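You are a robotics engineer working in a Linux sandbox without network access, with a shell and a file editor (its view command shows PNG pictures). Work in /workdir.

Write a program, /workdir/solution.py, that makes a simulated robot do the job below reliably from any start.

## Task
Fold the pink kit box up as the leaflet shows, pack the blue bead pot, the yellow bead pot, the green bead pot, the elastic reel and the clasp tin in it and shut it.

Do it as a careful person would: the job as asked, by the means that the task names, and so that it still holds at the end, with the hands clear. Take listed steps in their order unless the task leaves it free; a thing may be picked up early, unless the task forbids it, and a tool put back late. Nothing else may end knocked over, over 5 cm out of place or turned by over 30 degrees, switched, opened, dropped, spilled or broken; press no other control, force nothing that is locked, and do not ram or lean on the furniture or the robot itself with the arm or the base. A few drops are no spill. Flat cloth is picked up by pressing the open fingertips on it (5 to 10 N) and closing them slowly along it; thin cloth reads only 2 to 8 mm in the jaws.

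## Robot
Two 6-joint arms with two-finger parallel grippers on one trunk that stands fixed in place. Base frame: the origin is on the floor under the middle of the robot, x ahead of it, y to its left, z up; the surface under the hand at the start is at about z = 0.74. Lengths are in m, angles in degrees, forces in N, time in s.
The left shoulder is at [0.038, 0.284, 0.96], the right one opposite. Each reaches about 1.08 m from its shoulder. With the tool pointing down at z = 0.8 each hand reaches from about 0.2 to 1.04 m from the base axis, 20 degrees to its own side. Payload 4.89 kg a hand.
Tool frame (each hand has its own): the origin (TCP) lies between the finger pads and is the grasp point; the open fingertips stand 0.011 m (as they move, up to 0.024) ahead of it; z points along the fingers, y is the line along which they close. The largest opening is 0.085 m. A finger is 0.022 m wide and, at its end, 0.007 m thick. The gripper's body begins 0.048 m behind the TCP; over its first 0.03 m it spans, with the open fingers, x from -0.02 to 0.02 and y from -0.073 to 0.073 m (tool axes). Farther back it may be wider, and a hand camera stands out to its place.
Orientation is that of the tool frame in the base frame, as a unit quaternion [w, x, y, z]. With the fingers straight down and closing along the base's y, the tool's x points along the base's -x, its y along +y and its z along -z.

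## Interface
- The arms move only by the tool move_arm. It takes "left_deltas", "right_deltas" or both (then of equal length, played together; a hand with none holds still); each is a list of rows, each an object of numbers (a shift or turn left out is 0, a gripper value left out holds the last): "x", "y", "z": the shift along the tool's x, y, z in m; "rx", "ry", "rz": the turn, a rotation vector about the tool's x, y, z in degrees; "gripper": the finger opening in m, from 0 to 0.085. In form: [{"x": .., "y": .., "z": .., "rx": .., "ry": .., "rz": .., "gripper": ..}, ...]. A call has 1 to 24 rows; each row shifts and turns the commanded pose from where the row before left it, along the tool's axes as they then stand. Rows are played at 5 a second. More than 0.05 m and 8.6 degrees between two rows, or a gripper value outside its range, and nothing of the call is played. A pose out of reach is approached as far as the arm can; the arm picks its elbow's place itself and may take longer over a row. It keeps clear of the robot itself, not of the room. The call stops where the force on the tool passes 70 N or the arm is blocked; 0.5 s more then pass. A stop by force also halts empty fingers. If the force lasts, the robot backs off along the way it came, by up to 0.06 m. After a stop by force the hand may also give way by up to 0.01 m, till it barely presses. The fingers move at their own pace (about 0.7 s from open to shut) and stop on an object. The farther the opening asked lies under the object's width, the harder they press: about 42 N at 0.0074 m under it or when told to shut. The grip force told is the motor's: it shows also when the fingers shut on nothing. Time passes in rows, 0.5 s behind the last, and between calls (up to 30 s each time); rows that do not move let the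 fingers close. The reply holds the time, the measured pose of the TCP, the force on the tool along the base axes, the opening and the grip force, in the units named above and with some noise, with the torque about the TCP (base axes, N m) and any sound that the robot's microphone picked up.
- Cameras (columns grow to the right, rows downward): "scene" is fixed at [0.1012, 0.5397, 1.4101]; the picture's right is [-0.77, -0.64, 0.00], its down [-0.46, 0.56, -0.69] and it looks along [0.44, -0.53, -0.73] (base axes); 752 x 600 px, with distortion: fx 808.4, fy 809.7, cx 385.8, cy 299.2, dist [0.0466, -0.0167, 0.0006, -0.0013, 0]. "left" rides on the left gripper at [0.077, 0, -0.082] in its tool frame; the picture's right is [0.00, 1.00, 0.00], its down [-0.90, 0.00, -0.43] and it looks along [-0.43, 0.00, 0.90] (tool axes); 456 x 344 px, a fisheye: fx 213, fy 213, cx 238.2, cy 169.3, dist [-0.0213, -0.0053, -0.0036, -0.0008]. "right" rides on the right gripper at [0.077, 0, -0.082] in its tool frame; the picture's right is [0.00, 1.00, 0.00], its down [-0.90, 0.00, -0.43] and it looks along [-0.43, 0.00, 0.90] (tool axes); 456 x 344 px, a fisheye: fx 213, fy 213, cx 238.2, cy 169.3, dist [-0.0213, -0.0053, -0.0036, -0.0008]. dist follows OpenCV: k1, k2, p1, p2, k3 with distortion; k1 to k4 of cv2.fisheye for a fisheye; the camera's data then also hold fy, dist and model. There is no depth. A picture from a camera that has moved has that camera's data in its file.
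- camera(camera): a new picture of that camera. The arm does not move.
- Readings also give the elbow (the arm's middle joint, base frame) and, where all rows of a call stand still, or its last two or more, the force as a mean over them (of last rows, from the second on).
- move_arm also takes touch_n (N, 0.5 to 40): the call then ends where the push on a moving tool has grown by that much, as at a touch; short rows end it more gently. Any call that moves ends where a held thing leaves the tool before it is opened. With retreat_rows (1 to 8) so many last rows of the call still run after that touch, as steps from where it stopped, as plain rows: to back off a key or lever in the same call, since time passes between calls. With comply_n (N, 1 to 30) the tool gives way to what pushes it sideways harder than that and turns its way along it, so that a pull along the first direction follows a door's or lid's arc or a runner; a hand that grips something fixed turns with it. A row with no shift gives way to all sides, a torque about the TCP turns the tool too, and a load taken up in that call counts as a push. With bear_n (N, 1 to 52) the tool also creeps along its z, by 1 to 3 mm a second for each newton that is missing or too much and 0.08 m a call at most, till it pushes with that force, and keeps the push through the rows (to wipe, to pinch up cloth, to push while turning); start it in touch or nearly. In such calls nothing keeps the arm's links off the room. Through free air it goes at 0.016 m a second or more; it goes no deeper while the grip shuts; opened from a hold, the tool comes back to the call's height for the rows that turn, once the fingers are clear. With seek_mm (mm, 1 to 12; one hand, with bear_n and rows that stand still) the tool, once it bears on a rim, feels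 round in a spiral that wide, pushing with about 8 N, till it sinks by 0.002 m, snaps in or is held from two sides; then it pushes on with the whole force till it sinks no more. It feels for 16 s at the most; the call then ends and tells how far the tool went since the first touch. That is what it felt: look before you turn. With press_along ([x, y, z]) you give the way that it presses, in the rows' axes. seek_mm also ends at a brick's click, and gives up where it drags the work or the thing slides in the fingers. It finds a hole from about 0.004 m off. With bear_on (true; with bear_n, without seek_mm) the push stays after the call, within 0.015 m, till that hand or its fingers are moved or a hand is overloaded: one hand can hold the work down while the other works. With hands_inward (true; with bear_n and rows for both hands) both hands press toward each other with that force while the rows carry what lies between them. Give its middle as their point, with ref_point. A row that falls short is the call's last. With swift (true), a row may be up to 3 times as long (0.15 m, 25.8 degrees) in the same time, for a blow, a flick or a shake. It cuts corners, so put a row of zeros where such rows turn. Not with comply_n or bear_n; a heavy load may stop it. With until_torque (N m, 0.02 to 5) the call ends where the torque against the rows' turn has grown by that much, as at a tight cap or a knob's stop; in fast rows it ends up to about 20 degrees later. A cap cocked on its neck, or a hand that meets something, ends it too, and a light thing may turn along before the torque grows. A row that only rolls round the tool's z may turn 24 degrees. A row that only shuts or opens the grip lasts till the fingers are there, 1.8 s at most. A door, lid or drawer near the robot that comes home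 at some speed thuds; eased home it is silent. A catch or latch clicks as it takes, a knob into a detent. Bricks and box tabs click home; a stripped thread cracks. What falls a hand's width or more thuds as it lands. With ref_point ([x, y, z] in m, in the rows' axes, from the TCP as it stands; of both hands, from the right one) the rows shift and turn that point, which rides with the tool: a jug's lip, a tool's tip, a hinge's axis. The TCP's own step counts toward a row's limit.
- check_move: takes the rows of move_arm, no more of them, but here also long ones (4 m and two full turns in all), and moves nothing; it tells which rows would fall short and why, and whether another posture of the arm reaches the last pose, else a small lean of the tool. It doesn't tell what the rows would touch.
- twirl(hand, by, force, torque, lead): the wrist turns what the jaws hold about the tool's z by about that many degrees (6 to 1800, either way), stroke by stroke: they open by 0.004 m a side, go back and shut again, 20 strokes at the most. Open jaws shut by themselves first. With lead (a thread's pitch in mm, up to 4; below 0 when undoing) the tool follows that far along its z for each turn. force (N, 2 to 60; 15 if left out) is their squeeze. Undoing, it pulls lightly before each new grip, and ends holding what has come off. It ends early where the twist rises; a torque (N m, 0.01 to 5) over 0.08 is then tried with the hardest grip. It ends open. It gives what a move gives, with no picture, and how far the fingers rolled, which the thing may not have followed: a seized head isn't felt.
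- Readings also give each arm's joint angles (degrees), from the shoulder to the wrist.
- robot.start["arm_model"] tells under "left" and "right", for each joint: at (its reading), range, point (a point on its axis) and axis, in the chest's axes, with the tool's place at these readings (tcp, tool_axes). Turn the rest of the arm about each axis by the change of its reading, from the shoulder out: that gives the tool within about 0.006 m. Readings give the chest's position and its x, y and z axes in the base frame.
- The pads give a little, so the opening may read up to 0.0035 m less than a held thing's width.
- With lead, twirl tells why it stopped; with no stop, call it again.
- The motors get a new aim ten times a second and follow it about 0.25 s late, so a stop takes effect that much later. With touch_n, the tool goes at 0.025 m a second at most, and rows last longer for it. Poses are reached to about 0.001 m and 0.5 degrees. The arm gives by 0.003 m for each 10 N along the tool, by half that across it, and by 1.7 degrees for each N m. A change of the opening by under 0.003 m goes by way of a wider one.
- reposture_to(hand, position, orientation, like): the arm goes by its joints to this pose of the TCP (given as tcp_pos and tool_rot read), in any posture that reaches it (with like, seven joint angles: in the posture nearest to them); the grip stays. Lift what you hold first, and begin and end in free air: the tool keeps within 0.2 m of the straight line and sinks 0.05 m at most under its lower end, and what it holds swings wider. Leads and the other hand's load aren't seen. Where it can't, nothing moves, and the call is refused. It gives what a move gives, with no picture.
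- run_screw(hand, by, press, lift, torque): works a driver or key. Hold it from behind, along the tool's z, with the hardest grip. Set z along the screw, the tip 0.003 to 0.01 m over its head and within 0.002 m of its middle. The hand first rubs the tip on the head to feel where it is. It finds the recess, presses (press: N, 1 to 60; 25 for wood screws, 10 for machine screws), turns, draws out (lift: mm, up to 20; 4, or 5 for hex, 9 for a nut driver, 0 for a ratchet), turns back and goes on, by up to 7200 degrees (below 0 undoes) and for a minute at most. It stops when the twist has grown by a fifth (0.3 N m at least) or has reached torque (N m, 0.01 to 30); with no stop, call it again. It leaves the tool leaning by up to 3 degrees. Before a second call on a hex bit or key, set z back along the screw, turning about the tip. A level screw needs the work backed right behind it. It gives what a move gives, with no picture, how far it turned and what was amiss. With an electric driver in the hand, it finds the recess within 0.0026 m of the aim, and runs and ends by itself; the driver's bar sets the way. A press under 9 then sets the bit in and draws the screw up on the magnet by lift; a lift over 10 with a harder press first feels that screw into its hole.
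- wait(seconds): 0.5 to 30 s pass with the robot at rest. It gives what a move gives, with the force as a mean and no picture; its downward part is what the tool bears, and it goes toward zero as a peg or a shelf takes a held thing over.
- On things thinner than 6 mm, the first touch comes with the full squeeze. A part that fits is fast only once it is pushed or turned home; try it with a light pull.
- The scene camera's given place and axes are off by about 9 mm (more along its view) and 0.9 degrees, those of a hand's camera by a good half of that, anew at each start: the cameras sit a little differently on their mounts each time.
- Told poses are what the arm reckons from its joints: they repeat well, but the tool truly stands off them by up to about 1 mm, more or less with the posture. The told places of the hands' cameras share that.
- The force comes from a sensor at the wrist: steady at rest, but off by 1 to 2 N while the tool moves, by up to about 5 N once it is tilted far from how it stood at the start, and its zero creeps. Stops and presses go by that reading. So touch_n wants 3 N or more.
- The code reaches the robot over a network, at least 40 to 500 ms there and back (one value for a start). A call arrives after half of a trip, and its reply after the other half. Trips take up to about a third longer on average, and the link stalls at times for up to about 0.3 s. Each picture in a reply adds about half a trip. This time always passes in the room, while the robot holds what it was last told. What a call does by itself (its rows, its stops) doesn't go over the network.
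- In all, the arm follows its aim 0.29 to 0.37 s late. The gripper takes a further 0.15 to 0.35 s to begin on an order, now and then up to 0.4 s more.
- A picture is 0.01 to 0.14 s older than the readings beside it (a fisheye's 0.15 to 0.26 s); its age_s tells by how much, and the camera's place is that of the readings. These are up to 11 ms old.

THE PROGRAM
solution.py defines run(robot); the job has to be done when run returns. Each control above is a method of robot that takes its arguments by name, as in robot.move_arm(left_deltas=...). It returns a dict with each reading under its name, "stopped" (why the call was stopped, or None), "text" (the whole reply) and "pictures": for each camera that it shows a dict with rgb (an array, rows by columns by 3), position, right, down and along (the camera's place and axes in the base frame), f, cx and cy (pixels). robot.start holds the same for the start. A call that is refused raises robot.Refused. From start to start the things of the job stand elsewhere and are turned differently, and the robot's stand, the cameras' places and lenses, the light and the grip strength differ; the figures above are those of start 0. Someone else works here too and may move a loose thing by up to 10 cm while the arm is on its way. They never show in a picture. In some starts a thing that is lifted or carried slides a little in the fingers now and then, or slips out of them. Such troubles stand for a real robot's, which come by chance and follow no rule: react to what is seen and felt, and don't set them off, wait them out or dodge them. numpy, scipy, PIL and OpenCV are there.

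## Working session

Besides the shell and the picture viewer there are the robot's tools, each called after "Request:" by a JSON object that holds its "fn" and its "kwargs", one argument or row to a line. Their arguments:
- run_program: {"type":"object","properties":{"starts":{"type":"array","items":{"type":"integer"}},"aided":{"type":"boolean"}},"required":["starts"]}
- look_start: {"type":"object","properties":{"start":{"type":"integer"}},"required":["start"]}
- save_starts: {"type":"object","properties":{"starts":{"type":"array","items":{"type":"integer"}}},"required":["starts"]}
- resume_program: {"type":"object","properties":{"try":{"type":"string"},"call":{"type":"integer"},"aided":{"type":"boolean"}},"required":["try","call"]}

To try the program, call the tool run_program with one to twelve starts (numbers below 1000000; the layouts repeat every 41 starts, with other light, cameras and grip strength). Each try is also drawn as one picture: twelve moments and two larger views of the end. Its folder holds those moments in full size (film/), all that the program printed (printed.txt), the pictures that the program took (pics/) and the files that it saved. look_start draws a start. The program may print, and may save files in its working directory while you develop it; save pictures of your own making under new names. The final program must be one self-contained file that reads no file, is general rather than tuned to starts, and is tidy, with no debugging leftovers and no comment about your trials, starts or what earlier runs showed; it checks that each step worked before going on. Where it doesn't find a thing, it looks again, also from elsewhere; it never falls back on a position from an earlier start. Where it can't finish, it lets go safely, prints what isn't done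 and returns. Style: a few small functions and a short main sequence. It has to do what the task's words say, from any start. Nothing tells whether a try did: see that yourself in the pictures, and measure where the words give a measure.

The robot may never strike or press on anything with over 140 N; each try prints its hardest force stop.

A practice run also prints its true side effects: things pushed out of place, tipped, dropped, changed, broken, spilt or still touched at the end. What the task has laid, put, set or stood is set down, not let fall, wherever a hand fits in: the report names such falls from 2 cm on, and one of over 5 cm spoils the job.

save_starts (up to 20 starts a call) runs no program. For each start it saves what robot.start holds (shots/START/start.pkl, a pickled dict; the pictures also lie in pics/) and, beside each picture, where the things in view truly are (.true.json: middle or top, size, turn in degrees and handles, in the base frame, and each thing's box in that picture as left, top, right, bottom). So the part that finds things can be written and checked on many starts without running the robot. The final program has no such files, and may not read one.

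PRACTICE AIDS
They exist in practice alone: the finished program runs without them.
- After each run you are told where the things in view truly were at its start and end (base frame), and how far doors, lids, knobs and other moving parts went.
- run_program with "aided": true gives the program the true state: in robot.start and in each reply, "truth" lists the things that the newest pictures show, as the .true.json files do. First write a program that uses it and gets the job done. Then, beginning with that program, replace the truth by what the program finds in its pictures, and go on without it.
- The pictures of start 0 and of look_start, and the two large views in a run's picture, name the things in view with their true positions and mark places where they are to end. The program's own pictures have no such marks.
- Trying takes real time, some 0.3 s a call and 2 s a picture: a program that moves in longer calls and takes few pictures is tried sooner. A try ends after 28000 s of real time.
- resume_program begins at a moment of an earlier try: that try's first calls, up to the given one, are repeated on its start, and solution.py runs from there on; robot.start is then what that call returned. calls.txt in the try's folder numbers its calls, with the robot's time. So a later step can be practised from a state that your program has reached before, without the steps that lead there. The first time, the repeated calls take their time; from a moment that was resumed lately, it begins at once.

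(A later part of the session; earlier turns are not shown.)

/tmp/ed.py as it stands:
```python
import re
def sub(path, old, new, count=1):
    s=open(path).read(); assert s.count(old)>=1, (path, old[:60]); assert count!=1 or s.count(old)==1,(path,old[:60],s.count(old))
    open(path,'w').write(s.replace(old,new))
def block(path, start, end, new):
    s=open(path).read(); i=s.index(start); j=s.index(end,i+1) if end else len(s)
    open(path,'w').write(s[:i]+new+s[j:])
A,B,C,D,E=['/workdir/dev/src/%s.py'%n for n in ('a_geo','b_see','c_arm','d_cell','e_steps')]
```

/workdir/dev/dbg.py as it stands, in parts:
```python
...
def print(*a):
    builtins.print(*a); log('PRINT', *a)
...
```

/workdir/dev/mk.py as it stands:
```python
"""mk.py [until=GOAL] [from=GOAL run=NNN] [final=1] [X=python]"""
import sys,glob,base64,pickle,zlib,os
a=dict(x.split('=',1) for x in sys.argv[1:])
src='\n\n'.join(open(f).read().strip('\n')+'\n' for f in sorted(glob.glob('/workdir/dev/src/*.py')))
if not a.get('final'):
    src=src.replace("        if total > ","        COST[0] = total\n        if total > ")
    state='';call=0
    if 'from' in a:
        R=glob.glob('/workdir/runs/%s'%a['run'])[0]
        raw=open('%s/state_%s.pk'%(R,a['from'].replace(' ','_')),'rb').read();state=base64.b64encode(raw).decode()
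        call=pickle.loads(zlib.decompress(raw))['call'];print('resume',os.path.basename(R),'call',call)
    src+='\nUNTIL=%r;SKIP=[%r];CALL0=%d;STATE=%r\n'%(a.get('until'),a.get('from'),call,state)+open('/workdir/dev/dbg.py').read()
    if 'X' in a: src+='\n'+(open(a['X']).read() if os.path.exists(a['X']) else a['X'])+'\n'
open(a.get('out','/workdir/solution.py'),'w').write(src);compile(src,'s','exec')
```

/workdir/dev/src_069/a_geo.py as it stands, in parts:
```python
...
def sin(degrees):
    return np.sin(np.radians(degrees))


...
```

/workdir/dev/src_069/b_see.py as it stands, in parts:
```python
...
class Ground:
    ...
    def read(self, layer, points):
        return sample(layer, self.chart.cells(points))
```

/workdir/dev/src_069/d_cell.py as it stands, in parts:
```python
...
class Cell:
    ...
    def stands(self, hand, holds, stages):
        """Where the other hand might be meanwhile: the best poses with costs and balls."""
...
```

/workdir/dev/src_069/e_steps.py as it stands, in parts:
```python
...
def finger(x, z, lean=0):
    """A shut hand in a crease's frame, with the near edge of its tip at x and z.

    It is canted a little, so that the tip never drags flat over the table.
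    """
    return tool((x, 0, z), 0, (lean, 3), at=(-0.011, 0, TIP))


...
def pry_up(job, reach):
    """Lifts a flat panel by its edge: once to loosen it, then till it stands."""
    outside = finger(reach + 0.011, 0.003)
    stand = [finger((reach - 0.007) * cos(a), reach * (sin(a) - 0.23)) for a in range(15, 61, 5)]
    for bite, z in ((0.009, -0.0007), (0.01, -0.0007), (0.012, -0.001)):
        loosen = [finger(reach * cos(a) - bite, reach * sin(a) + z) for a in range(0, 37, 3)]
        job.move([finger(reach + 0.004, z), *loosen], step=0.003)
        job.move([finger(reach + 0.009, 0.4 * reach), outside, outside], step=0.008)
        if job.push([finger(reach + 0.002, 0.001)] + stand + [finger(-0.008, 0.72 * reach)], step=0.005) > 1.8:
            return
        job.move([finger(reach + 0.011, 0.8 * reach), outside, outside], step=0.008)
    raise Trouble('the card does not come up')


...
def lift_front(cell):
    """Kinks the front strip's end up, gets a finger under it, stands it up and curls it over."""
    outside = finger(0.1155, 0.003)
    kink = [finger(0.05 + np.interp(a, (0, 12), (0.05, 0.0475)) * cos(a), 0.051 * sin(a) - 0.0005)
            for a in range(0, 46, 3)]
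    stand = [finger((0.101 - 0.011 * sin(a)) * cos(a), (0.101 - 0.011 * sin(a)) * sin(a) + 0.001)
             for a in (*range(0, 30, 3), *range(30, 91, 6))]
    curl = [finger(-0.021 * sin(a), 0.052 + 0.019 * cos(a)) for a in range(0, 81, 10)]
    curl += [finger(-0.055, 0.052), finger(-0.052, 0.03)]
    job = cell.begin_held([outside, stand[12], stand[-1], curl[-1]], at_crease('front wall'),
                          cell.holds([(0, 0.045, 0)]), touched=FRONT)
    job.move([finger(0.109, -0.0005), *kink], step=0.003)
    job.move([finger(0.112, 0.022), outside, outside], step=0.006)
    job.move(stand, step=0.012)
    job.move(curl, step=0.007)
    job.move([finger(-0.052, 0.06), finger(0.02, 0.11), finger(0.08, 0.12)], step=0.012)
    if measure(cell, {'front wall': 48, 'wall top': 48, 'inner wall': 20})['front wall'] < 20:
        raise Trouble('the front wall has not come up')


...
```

```bash
cd /workdir && python3 - <<'E'
exec(open('/tmp/ed.py').read())
sub(E,'''    """Lifts a flat panel by its edge: once to loosen it, then till it stands."""
''','''    """Lifts a flat panel by its edge: once to loosen it, then till it stands.

    The fingertip first keeps just over the table, so as not to catch on the table's edge.
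    """
''')
sub(E,"((0.009, -0.0007), (0.01, -0.0007), (0.012, -0.001))","((0.009, 0.001), (0.01, 0), (0.012, -0.001))")
sub(E,"0.051 * sin(a) - 0.0005)","0.051 * sin(a) + 0.0005)")
sub(E,"finger(0.109, -0.0005)","finger(0.109, 0.0005)")
E
python3 - <<'E'
import cv2,glob
def mont(run,lo,hi):
    fs=[f for f in sorted(glob.glob(f'/workdir/runs/{run}/pics/*.png')) if lo<=int(f.split('/')[-1][:3])<=hi and 'scene' not in f]
    print([f.split('/')[-1] for f in fs])
    ims=[cv2.imread(f) for f in fs]
    for i,f in zip(ims,fs): cv2.putText(i,f.split('/')[-1],(2,16),0,.6,(0,255,255),2)
    return ims
ims=mont('069_start106',280,340)[:12]
ims+=[ims[0]*0]*(-len(ims)%4)
cv2.imwrite('/workdir/dev/m.png',cv2.resize(cv2.vconcat([cv2.hconcat(ims[i:i+4]) for i in range(0,len(ims),4)]),None,fx=.8,fy=.8,interpolation=cv2.INTER_AREA))
E
```

```text
['283_left.png', '286_right.png', '293_left.png', '294_right.png', '296_right.png', '302_right.png', '312_left.png', '313_right.png', '316_right.png', '323_right.png', '328_right.png', '330_right.png', '337_right.png']
```

View /workdir/dev/m.png

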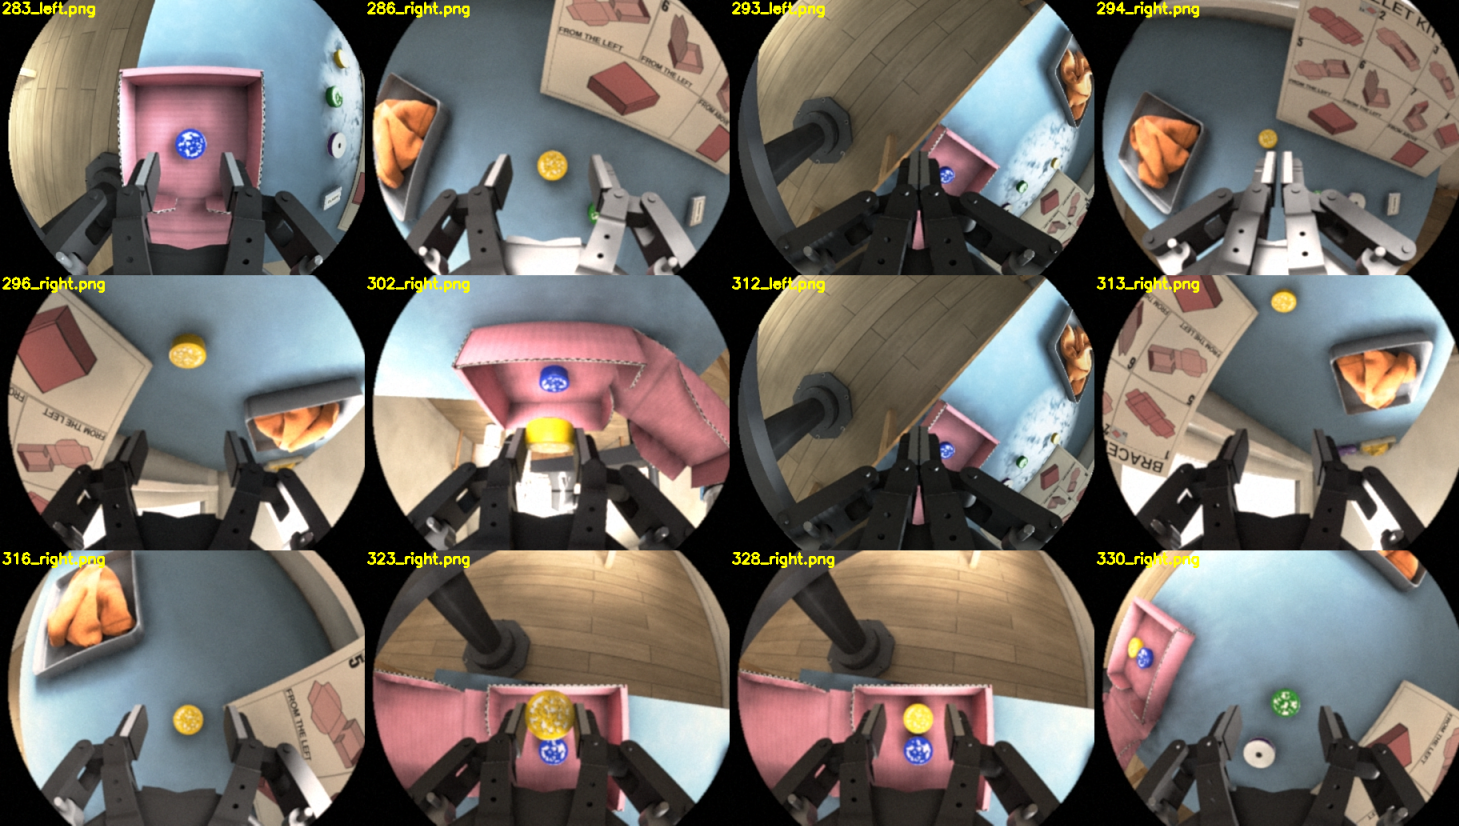

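```bash
cd /workdir && python3 dev/mk.py final=1 && cp solution.py dev/final_074.py && cp -r dev/src dev/src_074
```

```text
(no output)
```

Request:
{"fn": "run_program", "kwargs": {
  "starts": [164,167,168,170,172,173,180,189,192,195,200,203]
}}

```text
start 164: the program ran to its end; ended at 746 s after 316 calls; force stops 0; side effects: none; picture: runs/074_start164/film.png
truly, at the start (base frame, m): pink kit box middle [0.415, 0.101, 0.741], turned 146.0 degrees; bead pot middle [0.607, 0.204, 0.748], turned -14.0 degrees; pink kit box inside top [0.414, 0.1, 0.743], turned 146.0 degrees; bead pot middle [0.581, 0.005, 0.748], turned -115.0 degrees; bead pot middle [0.568, -0.076, 0.748], turned 145.0 degrees; elastic reel middle [0.49, -0.17, 0.748], turned -113.0 degrees; clasp tin middle [0.523, -0.245, 0.748], turned -84.0 degrees; pink kit box left front ear middle [0.559, 0.133, 0.741], turned to -0.0 degrees (shut 90.0, open 0.0); pink kit box inner wall middle [0.507, 0.236, 0.741], turned to 0.0 degrees (shut 90.0, open 0.0); pink kit box wall top middle [0.491, 0.213, 0.741], turned to -0.0 degrees (shut 90.0, open 0.0); leaflet middle [0.782, -0.011, 0.873], turned -100.0 degrees; pink kit box front wall middle [0.475, 0.19, 0.741], turned to -0.0 degrees (shut 90.0, open 0.0); pink kit box left lid wing middle [0.372, -0.125, 0.741], turned to 0.0 degrees (shut 90.0, open 0.0); orange t-shirt middle [0.487, 0.424, 0.77], its own corners (two of the hem, then the upper outer ends) [[0.505, 0.416, 0.745], [0.471, 0.475, 0.745], [0.449, 0.511, 0.749], [0.553, 0.351, 0.745]], the middle of its top edge [0.487, 0.539, 0.745], 24% lying open; pink kit box left back ear middle [0.439, -0.043, 0.741], turned to 0.0 degrees (shut 90.0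, open 0.0); pink kit box left side middle [0.499, 0.044, 0.741], turned to -0.0 degrees (shut 90.0, open 0.0)
truly, at the end (base frame, m): pink kit box middle [0.474, 0.165, 0.741], turned 164.0 degrees; orange t-shirt middle [0.487, 0.424, 0.77], its own corners (two of the hem, then the upper outer ends) [[0.505, 0.416, 0.745], [0.471, 0.475, 0.745], [0.449, 0.511, 0.749], [0.553, 0.351, 0.745]], the middle of its top edge [0.487, 0.539, 0.745], 24% lying open; grey basket middle [0.48, 0.44, 0.76], turned -90.0 degrees; pink kit box wall top middle [0.496, 0.24, 0.792], turned to 83.0 degrees (shut 90.0, open 0.0); pink kit box front wall middle [0.497, 0.243, 0.767], turned to 89.5 degrees (shut 90.0, open 0.0); pink kit box lid flap middle [0.494, 0.232, 0.772], turned to 87.4 degrees (shut 90.0, open 0.0); pink kit box inner wall middle [0.495, 0.236, 0.768], turned to 96.1 degrees (shut 90.0, open 0.0); pink kit box right lid wing middle [0.405, 0.181, 0.773], turned to 93.1 degrees (shut 90.0, open 0.0); pink kit box right side middle [0.4, 0.186, 0.767], turned to 89.8 degrees (shut 90.0, open 0.0); pink kit box lid middle [0.472, 0.158, 0.792], turned to 92.2 degrees (shut 90.0, open 0.0); pink kit box left lid wing middle [0.541, 0.141, 0.773], turned to 91.7 degrees (shut 90.0, open 0.0); pink kit box left side middle [0.547, 0.143, 0.767], turned to 89.8 degrees (shut 90.0, open 0.0); pink kit box back wall middle [0.45, 0.085, 0.767], turned to 87.4 degrees (shut 90.0, open 0.0)
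truly, parts that move: pink kit box left front ear turns from 90 (shut) to 0 (open) degrees: -0 at the start, -39.3 to 168.8 on the way, 89.6 at the end; pink kit box inner wall turns from 90 (shut) to 0 (open) degrees: 0 at the start, 0 to 99.6 on the way, 96.1 at the end; pink kit box wall top turns from 90 (shut) to 0 (open) degrees: -0 at the start, -0 to 96.7 on the way, 83 at the end; pink kit box front wall turns from 90 (shut) to 0 (open) degrees: -0 at the start, -0.2 to 90.7 on the way, 89.5 at the end; pink kit box left lid wing turns from 90 (shut) to 0 (open) degrees: 0 at the start, 0 to 153.4 on the way, 91.7 at the end; pink kit box left back ear turns from 90 (shut) to 0 (open) degrees: 0 at the start, -39.3 to 168.5 on the way, 89.4 at the end; pink kit box left side turns from 90 (shut) to 0 (open) degrees: -0 at the start, -0 to 149.4 on the way, 89.8 at the end; pink kit box right front ear turns from 90 (shut) to 0 (open) degrees: -0 at the start, -37.9 to 170.9 on the way, 89.6 at the end
inner wall rolled over: stopped in row 7 (left hand): the held thing left the tool; the commanded pose is now the measured one
The box is packed and shut.

start 167: the program ran to its end; ended at 749 s after 296 calls; force stops 0; side effects: none; picture: runs/074_start167/film.png
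truly, at the start (base frame, m): pink kit box middle [0.574, 0.043, 0.741], turned 126.0 degrees; bead pot middle [0.834, 0.155, 0.748], turned -18.0 degrees; pink kit box inside top [0.572, 0.042, 0.743], turned 126.0 degrees; bead pot middle [0.817, 0.038, 0.748], turned -127.0 degrees; bead pot middle [0.743, -0.047, 0.748], turned -90.0 degrees; elastic reel middle [0.878, 0.07, 0.748], turned 51.0 degrees; clasp tin middle [0.607, -0.23, 0.748], turned -85.0 degrees; pink kit box right front ear middle [0.602, 0.189, 0.741], turned to -0.0 degrees (shut 90.0, open 0.0); pink kit box front wall middle [0.661, 0.106, 0.741], turned to -0.0 degrees (shut 90.0, open 0.0); pink kit box wall top middle [0.684, 0.122, 0.741], turned to -0.0 degrees (shut 90.0, open 0.0); pink kit box right side middle [0.514, 0.126, 0.741], turned to -0.0 degrees (shut 90.0, open 0.0); pink kit box inner wall middle [0.706, 0.139, 0.741], turned to -0.0 degrees (shut 90.0, open 0.0); pink kit box left back ear middle [0.547, -0.101, 0.741], turned to 0.0 degrees (shut 90.0, open 0.0); pink kit box left lid wing middle [0.455, -0.154, 0.741], turned to 0.0 degrees (shut 90.0, open 0.0); pink kit box left front ear middle [0.72, 0.024, 0.741], turned to -0.0 degrees (shut 90.0, open 0.0); pink kit box right back ear middle [0.428, 0.064, 0.741], turned to 0.0 degrees (shut 90.0, open 0.0)
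truly, at the end (base frame, m): pink kit box right side middle [0.587, 0.152, 0.767], turned to 89.7 degrees (shut 90.0, open 0.0); pink kit box right lid wing middle [0.586, 0.146, 0.771], turned to 91.8 degrees (shut 90.0, open 0.0)
truly, parts that move: pink kit box right front ear turns from 90 (shut) to 0 (open) degrees: -0 at the start, -36.7 to 170.5 on the way, 89.6 at the end; pink kit box front wall turns from 90 (shut) to 0 (open) degrees: -0 at the start, -0.1 to 90.6 on the way, 89.5 at the end; pink kit box wall top turns from 90 (shut) to 0 (open) degrees: -0 at the start, -0 to 97.3 on the way, 82.4 at the end; pink kit box right side turns from 90 (shut) to 0 (open) degrees: -0 at the start, -0 to 148.7 on the way, 89.7 at the end; pink kit box inner wall turns from 90 (shut) to 0 (open) degrees: -0 at the start, -0 to 99.6 on the way, 96.7 at the end; pink kit box left back ear turns from 90 (shut) to 0 (open) degrees: 0 at the start, -44.7 to 169.5 on the way, 89.5 at the end; pink kit box left lid wing turns from 90 (shut) to 0 (open) degrees: 0 at the start, 0 to 155.8 on the way, 93.2 at the end; pink kit box left front ear turns from 90 (shut) to 0 (open) degrees: -0 at the start, -44.8 to 168.4 on the way, 89.6 at the end
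elastic reel packed: the fingers missed the elastic reel
The box is packed and shut.

start 168: the program ran to its end; ended at 688 s after 307 calls; force stops 0; side effects: none; picture: runs/074_start168/film.png
truly, at the start (base frame, m): pink kit box middle [0.616, 0.07, 0.741], turned 111.0 degrees; bead pot middle [0.941, 0.058, 0.748], turned -154.0 degrees; pink kit box inside top [0.615, 0.069, 0.743], turned 111.0 degrees; bead pot middle [0.794, -0.042, 0.748], turned -111.0 degrees; bead pot middle [0.734, -0.108, 0.748], turned 148.0 degrees; elastic reel middle [0.589, -0.137, 0.748], turned -143.0 degrees; clasp tin middle [0.58, -0.227, 0.748], turned -7.0 degrees; leaflet middle [0.839, -0.254, 0.873], turned -124.0 degrees; pink kit box right front ear middle [0.68, 0.203, 0.741], turned to -0.0 degrees (shut 90.0, open 0.0); pink kit box right side middle [0.58, 0.164, 0.741], turned to -0.0 degrees (shut 90.0, open 0.0); pink kit box front wall middle [0.716, 0.108, 0.741], turned to -0.0 degrees (shut 90.0, open 0.0); pink kit box wall top middle [0.742, 0.118, 0.741], turned to -0.0 degrees (shut 90.0, open 0.0); pink kit box right back ear middle [0.481, 0.126, 0.741], turned to 0.0 degrees (shut 90.0, open 0.0); pink kit box inner wall middle [0.768, 0.128, 0.741], turned to 0.0 degrees (shut 90.0, open 0.0); pink kit box back wall middle [0.517, 0.031, 0.741], turned to -0.0 degrees (shut 90.0, open 0.0); pink kit box left front ear middle [0.753, 0.014, 0.741], turned to -0.0 degrees (shut 90.0, open 0.0)
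truly, at the end (base frame, m): pink kit box middle [0.637, 0.076, 0.741], turned 119.0 degrees
truly, parts that move: pink kit box right front ear turns from 90 (shut) to 0 (open) degrees: -0 at the start, -27.9 to 171.1 on the way, 89.6 at the end; pink kit box right side turns from 90 (shut) to 0 (open) degrees: -0 at the start, -0 to 146.8 on the way, 89.7 at the end; pink kit box front wall turns from 90 (shut) to 0 (open) degrees: -0 at the start, -0.1 to 90.5 on the way, 89.5 at the end; pink kit box wall top turns from 90 (shut) to 0 (open) degrees: -0 at the start, -0 to 97.8 on the way, 82.7 at the end; pink kit box right back ear turns from 90 (shut) to 0 (open) degrees: 0 at the start, -27.9 to 170.1 on the way, 87.7 at the end; pink kit box inner wall turns from 90 (shut) to 0 (open) degrees: 0 at the start, 0 to 99.9 on the way, 96.4 at the end; pink kit box back wall turns from 90 (shut) to 0 (open) degrees: -0 at the start, -0.2 to 35.1 on the way, 35.1 at the end; pink kit box left front ear turns from 90 (shut) to 0 (open) degrees: -0 at the start, -37.2 to 167.2 on the way, 89.6 at the end
The box is packed and shut.

start 170: the program ran to its end; ended at 290 s after 138 calls; force stops 0; side effects: none; picture: runs/074_start170/film.png
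truly, at the start (base frame, m): pink kit box middle [0.572, 0.063, 0.741], turned 115.0 degrees; bead pot middle [0.853, 0.102, 0.748], turned -132.0 degrees; pink kit box inside top [0.57, 0.063, 0.743], turned 115.0 degrees; bead pot middle [0.833, 0.003, 0.748], turned 112.0 degrees; bead pot middle [0.674, -0.076, 0.748], turned -137.0 degrees; elastic reel middle [0.745, -0.131, 0.748], turned -18.0 degrees; clasp tin middle [0.609, -0.199, 0.748], turned 115.0 degrees; pink kit box right front ear middle [0.627, 0.2, 0.741], turned to -0.0 degrees (shut 90.0, open 0.0); pink kit box right side middle [0.529, 0.156, 0.741], turned to -0.0 degrees (shut 90.0, open 0.0); pink kit box front wall middle [0.669, 0.108, 0.741], turned to -0.0 degrees (shut 90.0, open 0.0); pink kit box wall top middle [0.695, 0.12, 0.741], turned to -0.0 degrees (shut 90.0, open 0.0); pink kit box inner wall middle [0.72, 0.131, 0.741], turned to -0.0 degrees (shut 90.0, open 0.0); leaflet middle [0.818, -0.278, 0.873], turned -133.0 degrees; pink kit box right back ear middle [0.433, 0.111, 0.741], turned to 0.0 degrees (shut 90.0, open 0.0); pink kit box left front ear middle [0.712, 0.016, 0.741], turned to -0.0 degrees (shut 90.0, open 0.0); pink kit box left side middle [0.614, -0.029, 0.741], turned to -0.0 degrees (shut 90.0, open 0.0)
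truly, at the end (base frame, m): pink kit box middle [0.555, 0.059, 0.742], turned 115.0 degrees; bead pot middle [0.853, 0.102, 0.748], turned -132.0 degrees; pink kit box inside top [0.554, 0.058, 0.743], turned 115.0 degrees; bead pot middle [0.833, 0.003, 0.748], turned 112.0 degrees; bead pot middle [0.674, -0.076, 0.748], turned -137.0 degrees; elastic reel middle [0.745, -0.131, 0.748], turned -18.0 degrees; clasp tin middle [0.609, -0.199, 0.748], turned 115.0 degrees; pink kit box right side middle [0.523, 0.129, 0.767], turned to 88.0 degrees (shut 90.0, open 0.0); pink kit box left lid wing middle [0.402, -0.113, 0.742], turned to 0.0 degrees (shut 90.0, open 0.0)
truly, parts that move: pink kit box right front ear turns from 90 (shut) to 0 (open) degrees: -0 at the start, -28.7 to 171.4 on the way, 88.9 at the end; pink kit box right side turns from 90 (shut) to 0 (open) degrees: -0 at the start, -0 to 147 on the way, 88 at the end; pink kit box front wall turns from 90 (shut) to 0 (open) degrees: -0 at the start, -0 to 0.9 on the way, 0.8 at the end; pink kit box wall top turns from 90 (shut) to 0 (open) degrees: -0 at the start, -0 to -0 on the way, -0 at the end; pink kit box inner wall turns from 90 (shut) to 0 (open) degrees: -0 at the start, -0 to -0 on the way, -0 at the end; pink kit box right back ear turns from 90 (shut) to 0 (open) degrees: 0 at the start, -28.7 to 170.6 on the way, 88.4 at the end; pink kit box left front ear turns from 90 (shut) to 0 (open) degrees: -0 at the start, -48.2 to -0 on the way, -22.7 at the end; pink kit box left side turns from 90 (shut) to 0 (open) degrees: -0 at the start, -0 to 151.6 on the way, 78.3 at the end
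left front ear in: stopped in row 4 (right hand): the force on the tool changed by as much as was asked; the commanded pose now lies on the row's line, as far along as the tool got
left front ear in: stopped in row 4 (right hand): the force on the tool changed by as much as was asked; the commanded pose now lies on the row's line, as far along as the tool got
left front ear in: stopped in row 4 (right hand): the force on the tool changed by as much as was asked; the commanded pose now lies on the row's line, as far along as the tool got
left front ear in: stopped in row 4 (right hand): the force on the tool changed by as much as was asked; the commanded pose now lies on the row's line, as far along as the tool got
left front ear in: stopped in row 4 (right hand): the force on the tool changed by as much as was asked; the commanded pose now lies on the row's line, as far along as the tool got
left front ear in: stopped in row 4 (right hand): the force on the tool changed by as much as was asked; the commanded pose now lies on the row's line, as far along as the tool got
Not done: left front ear in, front wall up, inner wall rolled over, right wing in, left wing in, flap in, back wall creased, back wall up, blue bead pot packed, yellow bead pot packed, green bead pot packed, elastic reel packed, clasp tin packed, lid shut

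start 172: the program ran to its end; ended at 780 s after 293 calls; force stops 0; side effects: none; picture: runs/074_start172/film.png
truly, at the start (base frame, m): pink kit box middle [0.589, 0.068, 0.741], turned 139.0 degrees; bead pot middle [0.835, 0.071, 0.748], turned 153.0 degrees; pink kit box inside top [0.588, 0.066, 0.743], turned 139.0 degrees; bead pot middle [0.748, 0.001, 0.748], turned 10.0 degrees; bead pot middle [0.723, -0.072, 0.748], turned 142.0 degrees; elastic reel middle [0.689, -0.161, 0.748], turned -120.0 degrees; clasp tin middle [0.626, -0.206, 0.748], turned -27.0 degrees; leaflet middle [0.843, -0.259, 0.873], turned -142.0 degrees; pink kit box inner wall middle [0.695, 0.192, 0.741], turned to 0.0 degrees (shut 90.0, open 0.0); pink kit box right front ear middle [0.582, 0.215, 0.741], turned to -0.0 degrees (shut 90.0, open 0.0); pink kit box wall top middle [0.677, 0.17, 0.741], turned to -0.0 degrees (shut 90.0, open 0.0); pink kit box front wall middle [0.659, 0.149, 0.741], turned to -0.0 degrees (shut 90.0, open 0.0); pink kit box left lid wing middle [0.521, -0.152, 0.741], turned to 0.0 degrees (shut 90.0, open 0.0); pink kit box left front ear middle [0.736, 0.083, 0.741], turned to -0.0 degrees (shut 90.0, open 0.0); orange t-shirt middle [0.963, 0.273, 0.77], its own corners (two of the hem, then the upper outer ends) [[0.97, 0.255, 0.745], [0.987, 0.321, 0.745], [0.997, 0.362, 0.749], [0.958, 0.175, 0.745]], the middle of its top edge [1.044, 0.355, 0.745], 24% lying open; pink kit box left back ear middle [0.597, -0.079, 0.741], turned to 0.0 degrees (shut 90.0, open 0.0)
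truly, at the end (base frame, m): pink kit box right side middle [0.559, 0.128, 0.767], turned to 89.6 degrees (shut 90.0, open 0.0); pink kit box right lid wing middle [0.56, 0.122, 0.771], turned to 90.8 degrees (shut 90.0, open 0.0)
truly, parts that move: pink kit box inner wall turns from 90 (shut) to 0 (open) degrees: 0 at the start, 0 to 109.2 on the way, 97.6 at the end; pink kit box right front ear turns from 90 (shut) to 0 (open) degrees: -0 at the start, -27.9 to 170 on the way, 89.6 at the end; pink kit box wall top turns from 90 (shut) to 0 (open) degrees: -0 at the start, -0 to 97.6 on the way, 81.5 at the end; pink kit box front wall turns from 90 (shut) to 0 (open) degrees: -0 at the start, -0.1 to 90.5 on the way, 89.5 at the end; pink kit box left lid wing turns from 90 (shut) to 0 (open) degrees: 0 at the start, 0 to 153.4 on the way, 91.7 at the end; pink kit box left front ear turns from 90 (shut) to 0 (open) degrees: -0 at the start, -41.8 to 165.1 on the way, 89.6 at the end; pink kit box left back ear turns from 90 (shut) to 0 (open) degrees: 0 at the start, -41.7 to 169.8 on the way, 89.4 at the end; pink kit box right side turns from 90 (shut) to 0 (open) degrees: -0 at the start, -0 to 146.7 on the way, 89.6 at the end
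The box is packed and shut.

start 173: the program ran to its end; ended at 678 s after 287 calls; force stops 0; side effects: none; picture: runs/074_start173/film.png
truly, at the start (base frame, m): pink kit box middle [0.391, 0.028, 0.741], turned 167.0 degrees; bead pot middle [0.547, 0.253, 0.748], turned 83.0 degrees; pink kit box inside top [0.391, 0.026, 0.743], turned 167.0 degrees; bead pot middle [0.548, 0.179, 0.748], turned 14.0 degrees; bead pot middle [0.608, 0.097, 0.748], turned 28.0 degrees; elastic reel middle [0.603, -0.065, 0.748], turned -123.0 degrees; clasp tin middle [0.571, -0.186, 0.748], turned -114.0 degrees; pink kit box inner wall middle [0.428, 0.187, 0.741], turned to -0.0 degrees (shut 90.0, open 0.0); pink kit box left front ear middle [0.514, 0.11, 0.741], turned to -0.0 degrees (shut 90.0, open 0.0); pink kit box wall top middle [0.421, 0.159, 0.741], turned to -0.0 degrees (shut 90.0, open 0.0); pink kit box front wall middle [0.415, 0.132, 0.741], turned to -0.0 degrees (shut 90.0, open 0.0); leaflet middle [0.765, 0.142, 0.873], turned -86.0 degrees; pink kit box right front ear middle [0.316, 0.155, 0.741], turned to -0.0 degrees (shut 90.0, open 0.0); pink kit box left side middle [0.491, 0.005, 0.741], turned to -0.0 degrees (shut 90.0, open 0.0); pink kit box left lid wing middle [0.434, -0.199, 0.741], turned to 0.0 degrees (shut 90.0, open 0.0); orange t-shirt middle [0.487, 0.474, 0.77], its own corners (two of the hem, then the upper outer ends) [[0.505, 0.466, 0.745], [0.471, 0.525, 0.745], [0.449, 0.561, 0.749], [0.553, 0.401, 0.745]], the middle of its top edge [0.487, 0.589, 0.745], 24% lying open
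truly, at the end (base frame, m): pink kit box inside top [0.36, 0.235, 0.743], turned 175.0 degrees; pink kit box wall top middle [0.368, 0.315, 0.792], turned to 82.9 degrees (shut 90.0, open 0.0); orange t-shirt middle [0.487, 0.474, 0.77], its own corners (two of the hem, then the upper outer ends) [[0.505, 0.466, 0.745], [0.471, 0.525, 0.745], [0.449, 0.561, 0.749], [0.553, 0.401, 0.745]], the middle of its top edge [0.487, 0.589, 0.745], 24% lying open; pink kit box front wall middle [0.368, 0.319, 0.767], turned to 89.5 degrees (shut 90.0, open 0.0); pink kit box lid flap middle [0.367, 0.307, 0.77], turned to 86.8 degrees (shut 90.0, open 0.0); pink kit box inner wall middle [0.367, 0.311, 0.768], turned to 96.2 degrees (shut 90.0, open 0.0); grey basket middle [0.48, 0.49, 0.76], turned -90.0 degrees; pink kit box lid middle [0.36, 0.23, 0.791], turned to 92.9 degrees (shut 90.0, open 0.0); pink kit box left side middle [0.437, 0.23, 0.767], turned to 89.8 degrees (shut 90.0, open 0.0); pink kit box right lid wing middle [0.288, 0.24, 0.772], turned to 89.0 degrees (shut 90.0, open 0.0); pink kit box right side middle [0.284, 0.244, 0.767], turned to 89.8 degrees (shut 90.0, open 0.0); pink kit box back wall middle [0.353, 0.155, 0.767], turned to 87.5 degrees (shut 90.0, open 0.0)
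truly, parts that move: pink kit box inner wall turns from 90 (shut) to 0 (open) degrees: -0 at the start, -0 to 99.4 on the way, 96.2 at the end; pink kit box left front ear turns from 90 (shut) to 0 (open) degrees: -0 at the start, -39.3 to 168.7 on the way, 89.6 at the end; pink kit box wall top turns from 90 (shut) to 0 (open) degrees: -0 at the start, -0 to 97.2 on the way, 82.9 at the end; pink kit box front wall turns from 90 (shut) to 0 (open) degrees: -0 at the start, -0.1 to 90.6 on the way, 89.5 at the end; pink kit box right front ear turns from 90 (shut) to 0 (open) degrees: -0 at the start, -36.8 to 168.7 on the way, 89.6 at the end; pink kit box left side turns from 90 (shut) to 0 (open) degrees: -0 at the start, -0 to 149.4 on the way, 89.8 at the end; pink kit box left lid wing turns from 90 (shut) to 0 (open) degrees: 0 at the start, 0 to 155.2 on the way, 92.7 at the end; pink kit box lid turns from 90 (shut) to 0 (open) degrees: -0 at the start, -0.2 to 92.9 on the way, 92.9 at the end
The box is packed and shut.

start 180: the program ran to its end; ended at 688 s after 295 calls; force stops 0; side effects: none; picture: runs/074_start180/film.png
truly, at the start (base frame, m): pink kit box middle [0.64, 0.157, 0.741], turned 127.0 degrees; bead pot middle [0.894, 0.134, 0.748], turned -109.0 degrees; pink kit box inside top [0.639, 0.156, 0.743], turned 127.0 degrees; bead pot middle [1.0, 0.037, 0.748], turned 76.0 degrees; bead pot middle [0.801, -0.043, 0.748], turned -161.0 degrees; elastic reel middle [0.671, -0.046, 0.748], turned -16.0 degrees; clasp tin middle [0.608, -0.169, 0.748], turned -132.0 degrees; leaflet middle [0.859, -0.187, 0.873], turned -134.0 degrees; pink kit box right front ear middle [0.664, 0.303, 0.741], turned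 to -0.0 degrees (shut 90.0, open 0.0); pink kit box front wall middle [0.725, 0.222, 0.741], turned to -0.0 degrees (shut 90.0, open 0.0); pink kit box wall top middle [0.747, 0.24, 0.741], turned to -0.0 degrees (shut 90.0, open 0.0); pink kit box right side middle [0.578, 0.238, 0.741], turned to -0.0 degrees (shut 90.0, open 0.0); pink kit box inner wall middle [0.769, 0.257, 0.741], turned to 0.0 degrees (shut 90.0, open 0.0); pink kit box left front ear middle [0.787, 0.142, 0.741], turned to -0.0 degrees (shut 90.0, open 0.0); pink kit box left side middle [0.702, 0.077, 0.741], turned to -0.0 degrees (shut 90.0, open 0.0); pink kit box right back ear middle [0.494, 0.173, 0.741], turned to 0.0 degrees (shut 90.0, open 0.0)
truly, at the end (base frame, m): pink kit box right side middle [0.582, 0.212, 0.767], turned to 89.8 degrees (shut 90.0, open 0.0); pink kit box right lid wing middle [0.582, 0.205, 0.771], turned to 92.2 degrees (shut 90.0, open 0.0); pink kit box lid middle [0.623, 0.147, 0.79], turned to 93.4 degrees (shut 90.0, open 0.0)
truly, parts that move: pink kit box right front ear turns from 90 (shut) to 0 (open) degrees: -0 at the start, -41.6 to 168.7 on the way, 89.6 at the end; pink kit box front wall turns from 90 (shut) to 0 (open) degrees: -0 at the start, -0.1 to 90.4 on the way, 89.5 at the end; pink kit box wall top turns from 90 (shut) to 0 (open) degrees: -0 at the start, -0 to 97.2 on the way, 82.4 at the end; pink kit box right side turns from 90 (shut) to 0 (open) degrees: -0 at the start, -0 to 149.9 on the way, 89.8 at the end; pink kit box inner wall turns from 90 (shut) to 0 (open) degrees: 0 at the start, 0 to 99.7 on the way, 96.7 at the end; pink kit box left front ear turns from 90 (shut) to 0 (open) degrees: -0 at the start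, -27.9 to 170.3 on the way, 89.6 at the end; pink kit box left side turns from 90 (shut) to 0 (open) degrees: -0 at the start, -0 to 146.6 on the way, 89.7 at the end; pink kit box right back ear turns from 90 (shut) to 0 (open) degrees: 0 at the start, -41.5 to 168.7 on the way, 89.4 at the end
The box is packed and shut.

start 189: the program ran to its end; ended at 757 s after 296 calls; force stops 0; side effects: none; picture: runs/074_start189/film.png
truly, at the start (base frame, m): pink kit box middle [0.436, -0.078, 0.741], turned -169.0 degrees; bead pot middle [0.587, 0.102, 0.748], turned -46.0 degrees; pink kit box inside top [0.436, -0.08, 0.743], turned -169.0 degrees; bead pot middle [0.579, 0.225, 0.748], turned -136.0 degrees; bead pot middle [0.626, 0.035, 0.748], turned 112.0 degrees; elastic reel middle [0.614, -0.055, 0.748], turned 98.0 degrees; clasp tin middle [0.653, -0.205, 0.748], turned -100.0 degrees; orange t-shirt middle [0.537, 0.424, 0.77], its own corners (two of the hem, then the upper outer ends) [[0.555, 0.416, 0.745], [0.521, 0.475, 0.745], [0.499, 0.511, 0.749], [0.603, 0.351, 0.745]], the middle of its top edge [0.537, 0.539, 0.745], 24% lying open; grey basket middle [0.53, 0.44, 0.76], turned -90.0 degrees; pink kit box lid middle [0.474, -0.283, 0.741], turned to -0.0 degrees (shut 90.0, open 0.0); pink kit box left lid wing middle [0.564, -0.269, 0.741], turned to 0.0 degrees (shut 90.0, open 0.0); pink kit box back wall middle [0.456, -0.183, 0.741], turned to -0.0 degrees (shut 90.0, open 0.0); pink kit box left back ear middle [0.555, -0.164, 0.741], turned to 0.0 degrees (shut 90.0, open 0.0); pink kit box left front ear middle [0.516, 0.046, 0.741], turned to -0.0 degrees (shut 90.0, open 0.0); pink kit box right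 lid wing middle [0.385, -0.303, 0.741], turned to 0.0 degrees (shut 90.0, open 0.0); pink kit box lid flap middle [0.492, -0.378, 0.741], turned to -0.0 degrees (shut 90.0, open 0.0)
truly, at the end (base frame, m): orange t-shirt middle [0.537, 0.424, 0.77], its own corners (two of the hem, then the upper outer ends) [[0.555, 0.416, 0.745], [0.521, 0.475, 0.745], [0.499, 0.511, 0.749], [0.603, 0.351, 0.745]], the middle of its top edge [0.537, 0.539, 0.745], 24% lying open; grey basket middle [0.53, 0.44, 0.76], turned -90.0 degrees; pink kit box right back ear middle [0.421, -0.156, 0.767], turned to 89.4 degrees (shut 90.0, open 0.0); pink kit box back wall middle [0.469, -0.15, 0.767], turned to 87.4 degrees (shut 90.0, open 0.0); pink kit box lid middle [0.453, -0.076, 0.792], turned to 92.1 degrees (shut 90.0, open 0.0); pink kit box right lid wing middle [0.381, -0.088, 0.773], turned to 88.6 degrees (shut 90.0, open 0.0); pink kit box right side middle [0.376, -0.085, 0.767], turned to 89.7 degrees (shut 90.0, open 0.0)
truly, parts that move: pink kit box lid turns from 90 (shut) to 0 (open) degrees: -0 at the start, -1.4 to 92.1 on the way, 92.1 at the end; pink kit box left lid wing turns from 90 (shut) to 0 (open) degrees: 0 at the start, 0 to 151.2 on the way, 90.4 at the end; pink kit box back wall turns from 90 (shut) to 0 (open) degrees: -0 at the start, -0.1 to 87.4 on the way, 87.4 at the end; pink kit box left back ear turns from 90 (shut) to 0 (open) degrees: 0 at the start, -44.9 to 166.3 on the way, 89.4 at the end; pink kit box left front ear turns from 90 (shut) to 0 (open) degrees: -0 at the start, -45 to 168.5 on the way, 89.6 at the end; pink kit box right lid wing turns from 90 (shut) to 0 (open) degrees: 0 at the start, 0 to 148.4 on the way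, 88.6 at the end; pink kit box lid flap turns from 90 (shut) to 0 (open) degrees: -0 at the start, -0 to 147 on the way, 87.5 at the end; pink kit box inner wall turns from 90 (shut) to 0 (open) degrees: -0 at the start, -0 to 100.6 on the way, 97.2 at the end
The box is packed and shut.

start 192: the program ran to its end; ended at 698 s after 296 calls; force stops 0; side effects: none; picture: runs/074_start192/film.png
truly, at the start (base frame, m): pink kit box middle [0.363, -0.027, 0.741], turned 172.0 degrees; bead pot middle [0.592, 0.107, 0.748], turned 180.0 degrees; pink kit box inside top [0.363, -0.029, 0.743], turned 172.0 degrees; bead pot middle [0.61, -0.055, 0.748], turned 173.0 degrees; bead pot middle [0.7, 0.228, 0.748], turned -138.0 degrees; elastic reel middle [0.583, -0.134, 0.748], turned 122.0 degrees; clasp tin middle [0.573, -0.22, 0.748], turned 37.0 degrees; orange t-shirt middle [0.487, 0.424, 0.77], its own corners (two of the hem, then the upper outer ends) [[0.505, 0.416, 0.745], [0.471, 0.475, 0.745], [0.449, 0.511, 0.749], [0.553, 0.351, 0.745]], the middle of its top edge [0.487, 0.539, 0.745], 24% lying open; pink kit box left lid wing middle [0.426, -0.249, 0.741], turned to 0.0 degrees (shut 90.0, open 0.0); grey basket middle [0.48, 0.44, 0.76], turned -90.0 degrees; pink kit box left back ear middle [0.45, -0.146, 0.741], turned to 0.0 degrees (shut 90.0, open 0.0); pink kit box left front ear middle [0.478, 0.066, 0.741], turned to -0.0 degrees (shut 90.0, open 0.0); pink kit box inner wall middle [0.385, 0.135, 0.741], turned to -0.0 degrees (shut 90.0, open 0.0); pink kit box lid middle [0.336, -0.234, 0.741], turned to -0.0 degrees (shut 90.0, open 0.0); pink kit box lid flap middle [0.323, -0.33, 0.741], turned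 to -0.0 degrees (shut 90.0, open 0.0); pink kit box wall top middle [0.381, 0.107, 0.741], turned to -0.0 degrees (shut 90.0, open 0.0)
truly, at the end (base frame, m): pink kit box middle [0.419, 0.024, 0.741], turned 178.0 degrees; orange t-shirt middle [0.487, 0.424, 0.77], its own corners (two of the hem, then the upper outer ends) [[0.505, 0.416, 0.745], [0.471, 0.475, 0.745], [0.449, 0.511, 0.749], [0.553, 0.351, 0.745]], the middle of its top edge [0.487, 0.539, 0.745], 24% lying open; grey basket middle [0.48, 0.44, 0.76], turned -90.0 degrees; pink kit box wall top middle [0.422, 0.103, 0.792], turned to 82.3 degrees (shut 90.0, open 0.0); pink kit box front wall middle [0.422, 0.106, 0.767], turned to 89.5 degrees (shut 90.0, open 0.0); pink kit box inner wall middle [0.422, 0.099, 0.768], turned to 96.8 degrees (shut 90.0, open 0.0); pink kit box lid flap middle [0.421, 0.094, 0.772], turned to 87.6 degrees (shut 90.0, open 0.0)
truly, parts that move: pink kit box left lid wing turns from 90 (shut) to 0 (open) degrees: 0 at the start, 0 to 157.9 on the way, 94.5 at the end; pink kit box left back ear turns from 90 (shut) to 0 (open) degrees: 0 at the start, -30 to 166.5 on the way, 89.4 at the end; pink kit box left front ear turns from 90 (shut) to 0 (open) degrees: -0 at the start, -30.1 to 165.2 on the way, 89.6 at the end; pink kit box inner wall turns from 90 (shut) to 0 (open) degrees: -0 at the start, -0 to 99.7 on the way, 96.8 at the end; pink kit box lid turns from 90 (shut) to 0 (open) degrees: -0 at the start, -1 to 92 on the way, 92 at the end; pink kit box lid flap turns from 90 (shut) to 0 (open) degrees: -0 at the start, -0 to 145.3 on the way, 87.6 at the end; pink kit box wall top turns from 90 (shut) to 0 (open) degrees: -0 at the start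, -0 to 97.2 on the way, 82.3 at the end; pink kit box front wall turns from 90 (shut) to 0 (open) degrees: -0 at the start, -0.2 to 90.5 on the way, 89.5 at the end
The box is packed and shut.

start 195: the program ran to its end; ended at 708 s after 295 calls; force stops 0; side effects: none; picture: runs/074_start195/film.png
truly, at the start (base frame, m): pink kit box middle [0.429, 0.08, 0.741], turned 166.0 degrees; bead pot middle [0.665, 0.167, 0.748], turned -63.0 degrees; pink kit box inside top [0.429, 0.078, 0.743], turned 166.0 degrees; bead pot middle [0.661, 0.25, 0.748], turned 120.0 degrees; bead pot middle [0.64, 0.045, 0.748], turned 174.0 degrees; elastic reel middle [0.605, -0.093, 0.748], turned -4.0 degrees; clasp tin middle [0.56, -0.232, 0.748], turned -61.0 degrees; orange t-shirt middle [0.537, 0.424, 0.77], its own corners (two of the hem, then the upper outer ends) [[0.555, 0.416, 0.745], [0.521, 0.475, 0.745], [0.499, 0.511, 0.749], [0.603, 0.351, 0.745]], the middle of its top edge [0.537, 0.539, 0.745], 24% lying open; grey basket middle [0.53, 0.44, 0.76], turned -90.0 degrees; pink kit box left lid wing middle [0.468, -0.147, 0.741], turned to 0.0 degrees (shut 90.0, open 0.0); pink kit box left back ear middle [0.503, -0.047, 0.741], turned to 0.0 degrees (shut 90.0, open 0.0); pink kit box inner wall middle [0.467, 0.238, 0.741], turned to 0.0 degrees (shut 90.0, open 0.0); pink kit box lid middle [0.38, -0.123, 0.741], turned to 0.0 degrees (shut 90.0, open 0.0); pink kit box back wall middle [0.404, -0.024, 0.741], turned to -0.0 degrees (shut 90.0, open 0.0); pink kit box wall top middle [0.461, 0.211, 0.741], turned to -0.0 degrees (shut 90.0, open 0.0); pink kit box left side middle [0.528, 0.056, 0.741], turned to -0.0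 degrees (shut 90.0, open 0.0)
truly, at the end (base frame, m): orange t-shirt middle [0.537, 0.424, 0.77], its own corners (two of the hem, then the upper outer ends) [[0.555, 0.416, 0.745], [0.521, 0.475, 0.745], [0.499, 0.511, 0.749], [0.603, 0.351, 0.745]], the middle of its top edge [0.537, 0.539, 0.745], 24% lying open; grey basket middle [0.53, 0.44, 0.76], turned -90.0 degrees; pink kit box wall top middle [0.462, 0.131, 0.792], turned to 81.8 degrees (shut 90.0, open 0.0); pink kit box front wall middle [0.462, 0.134, 0.767], turned to 89.5 degrees (shut 90.0, open 0.0); pink kit box inner wall middle [0.461, 0.127, 0.768], turned to 97.3 degrees (shut 90.0, open 0.0); pink kit box lid flap middle [0.461, 0.123, 0.77], turned to 86.9 degrees (shut 90.0, open 0.0)
truly, parts that move: pink kit box left lid wing turns from 90 (shut) to 0 (open) degrees: 0 at the start, 0 to 152.9 on the way, 91.4 at the end; pink kit box left back ear turns from 90 (shut) to 0 (open) degrees: 0 at the start, -30.8 to 169.8 on the way, 89.4 at the end; pink kit box inner wall turns from 90 (shut) to 0 (open) degrees: 0 at the start, 0 to 100.1 on the way, 97.3 at the end; pink kit box lid turns from 90 (shut) to 0 (open) degrees: 0 at the start, -0.9 to 92.8 on the way, 92.8 at the end; pink kit box back wall turns from 90 (shut) to 0 (open) degrees: -0 at the start, -0.1 to 38 on the way, 37.9 at the end; pink kit box wall top turns from 90 (shut) to 0 (open) degrees: -0 at the start, -0 to 97.8 on the way, 81.8 at the end; pink kit box left side turns from 90 (shut) to 0 (open) degrees: -0 at the start, -0 to 147.4 on the way, 89.7 at the end; pink kit box front wall turns from 90 (shut) to 0 (open) degrees: -0 at the start, -0.1 to 90.5 on the way, 89.5 at the end
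The box is packed and shut.

start 200: the program ran to its end; ended at 702 s after 299 calls; force stops 0; side effects: none; picture: runs/074_start200/film.png
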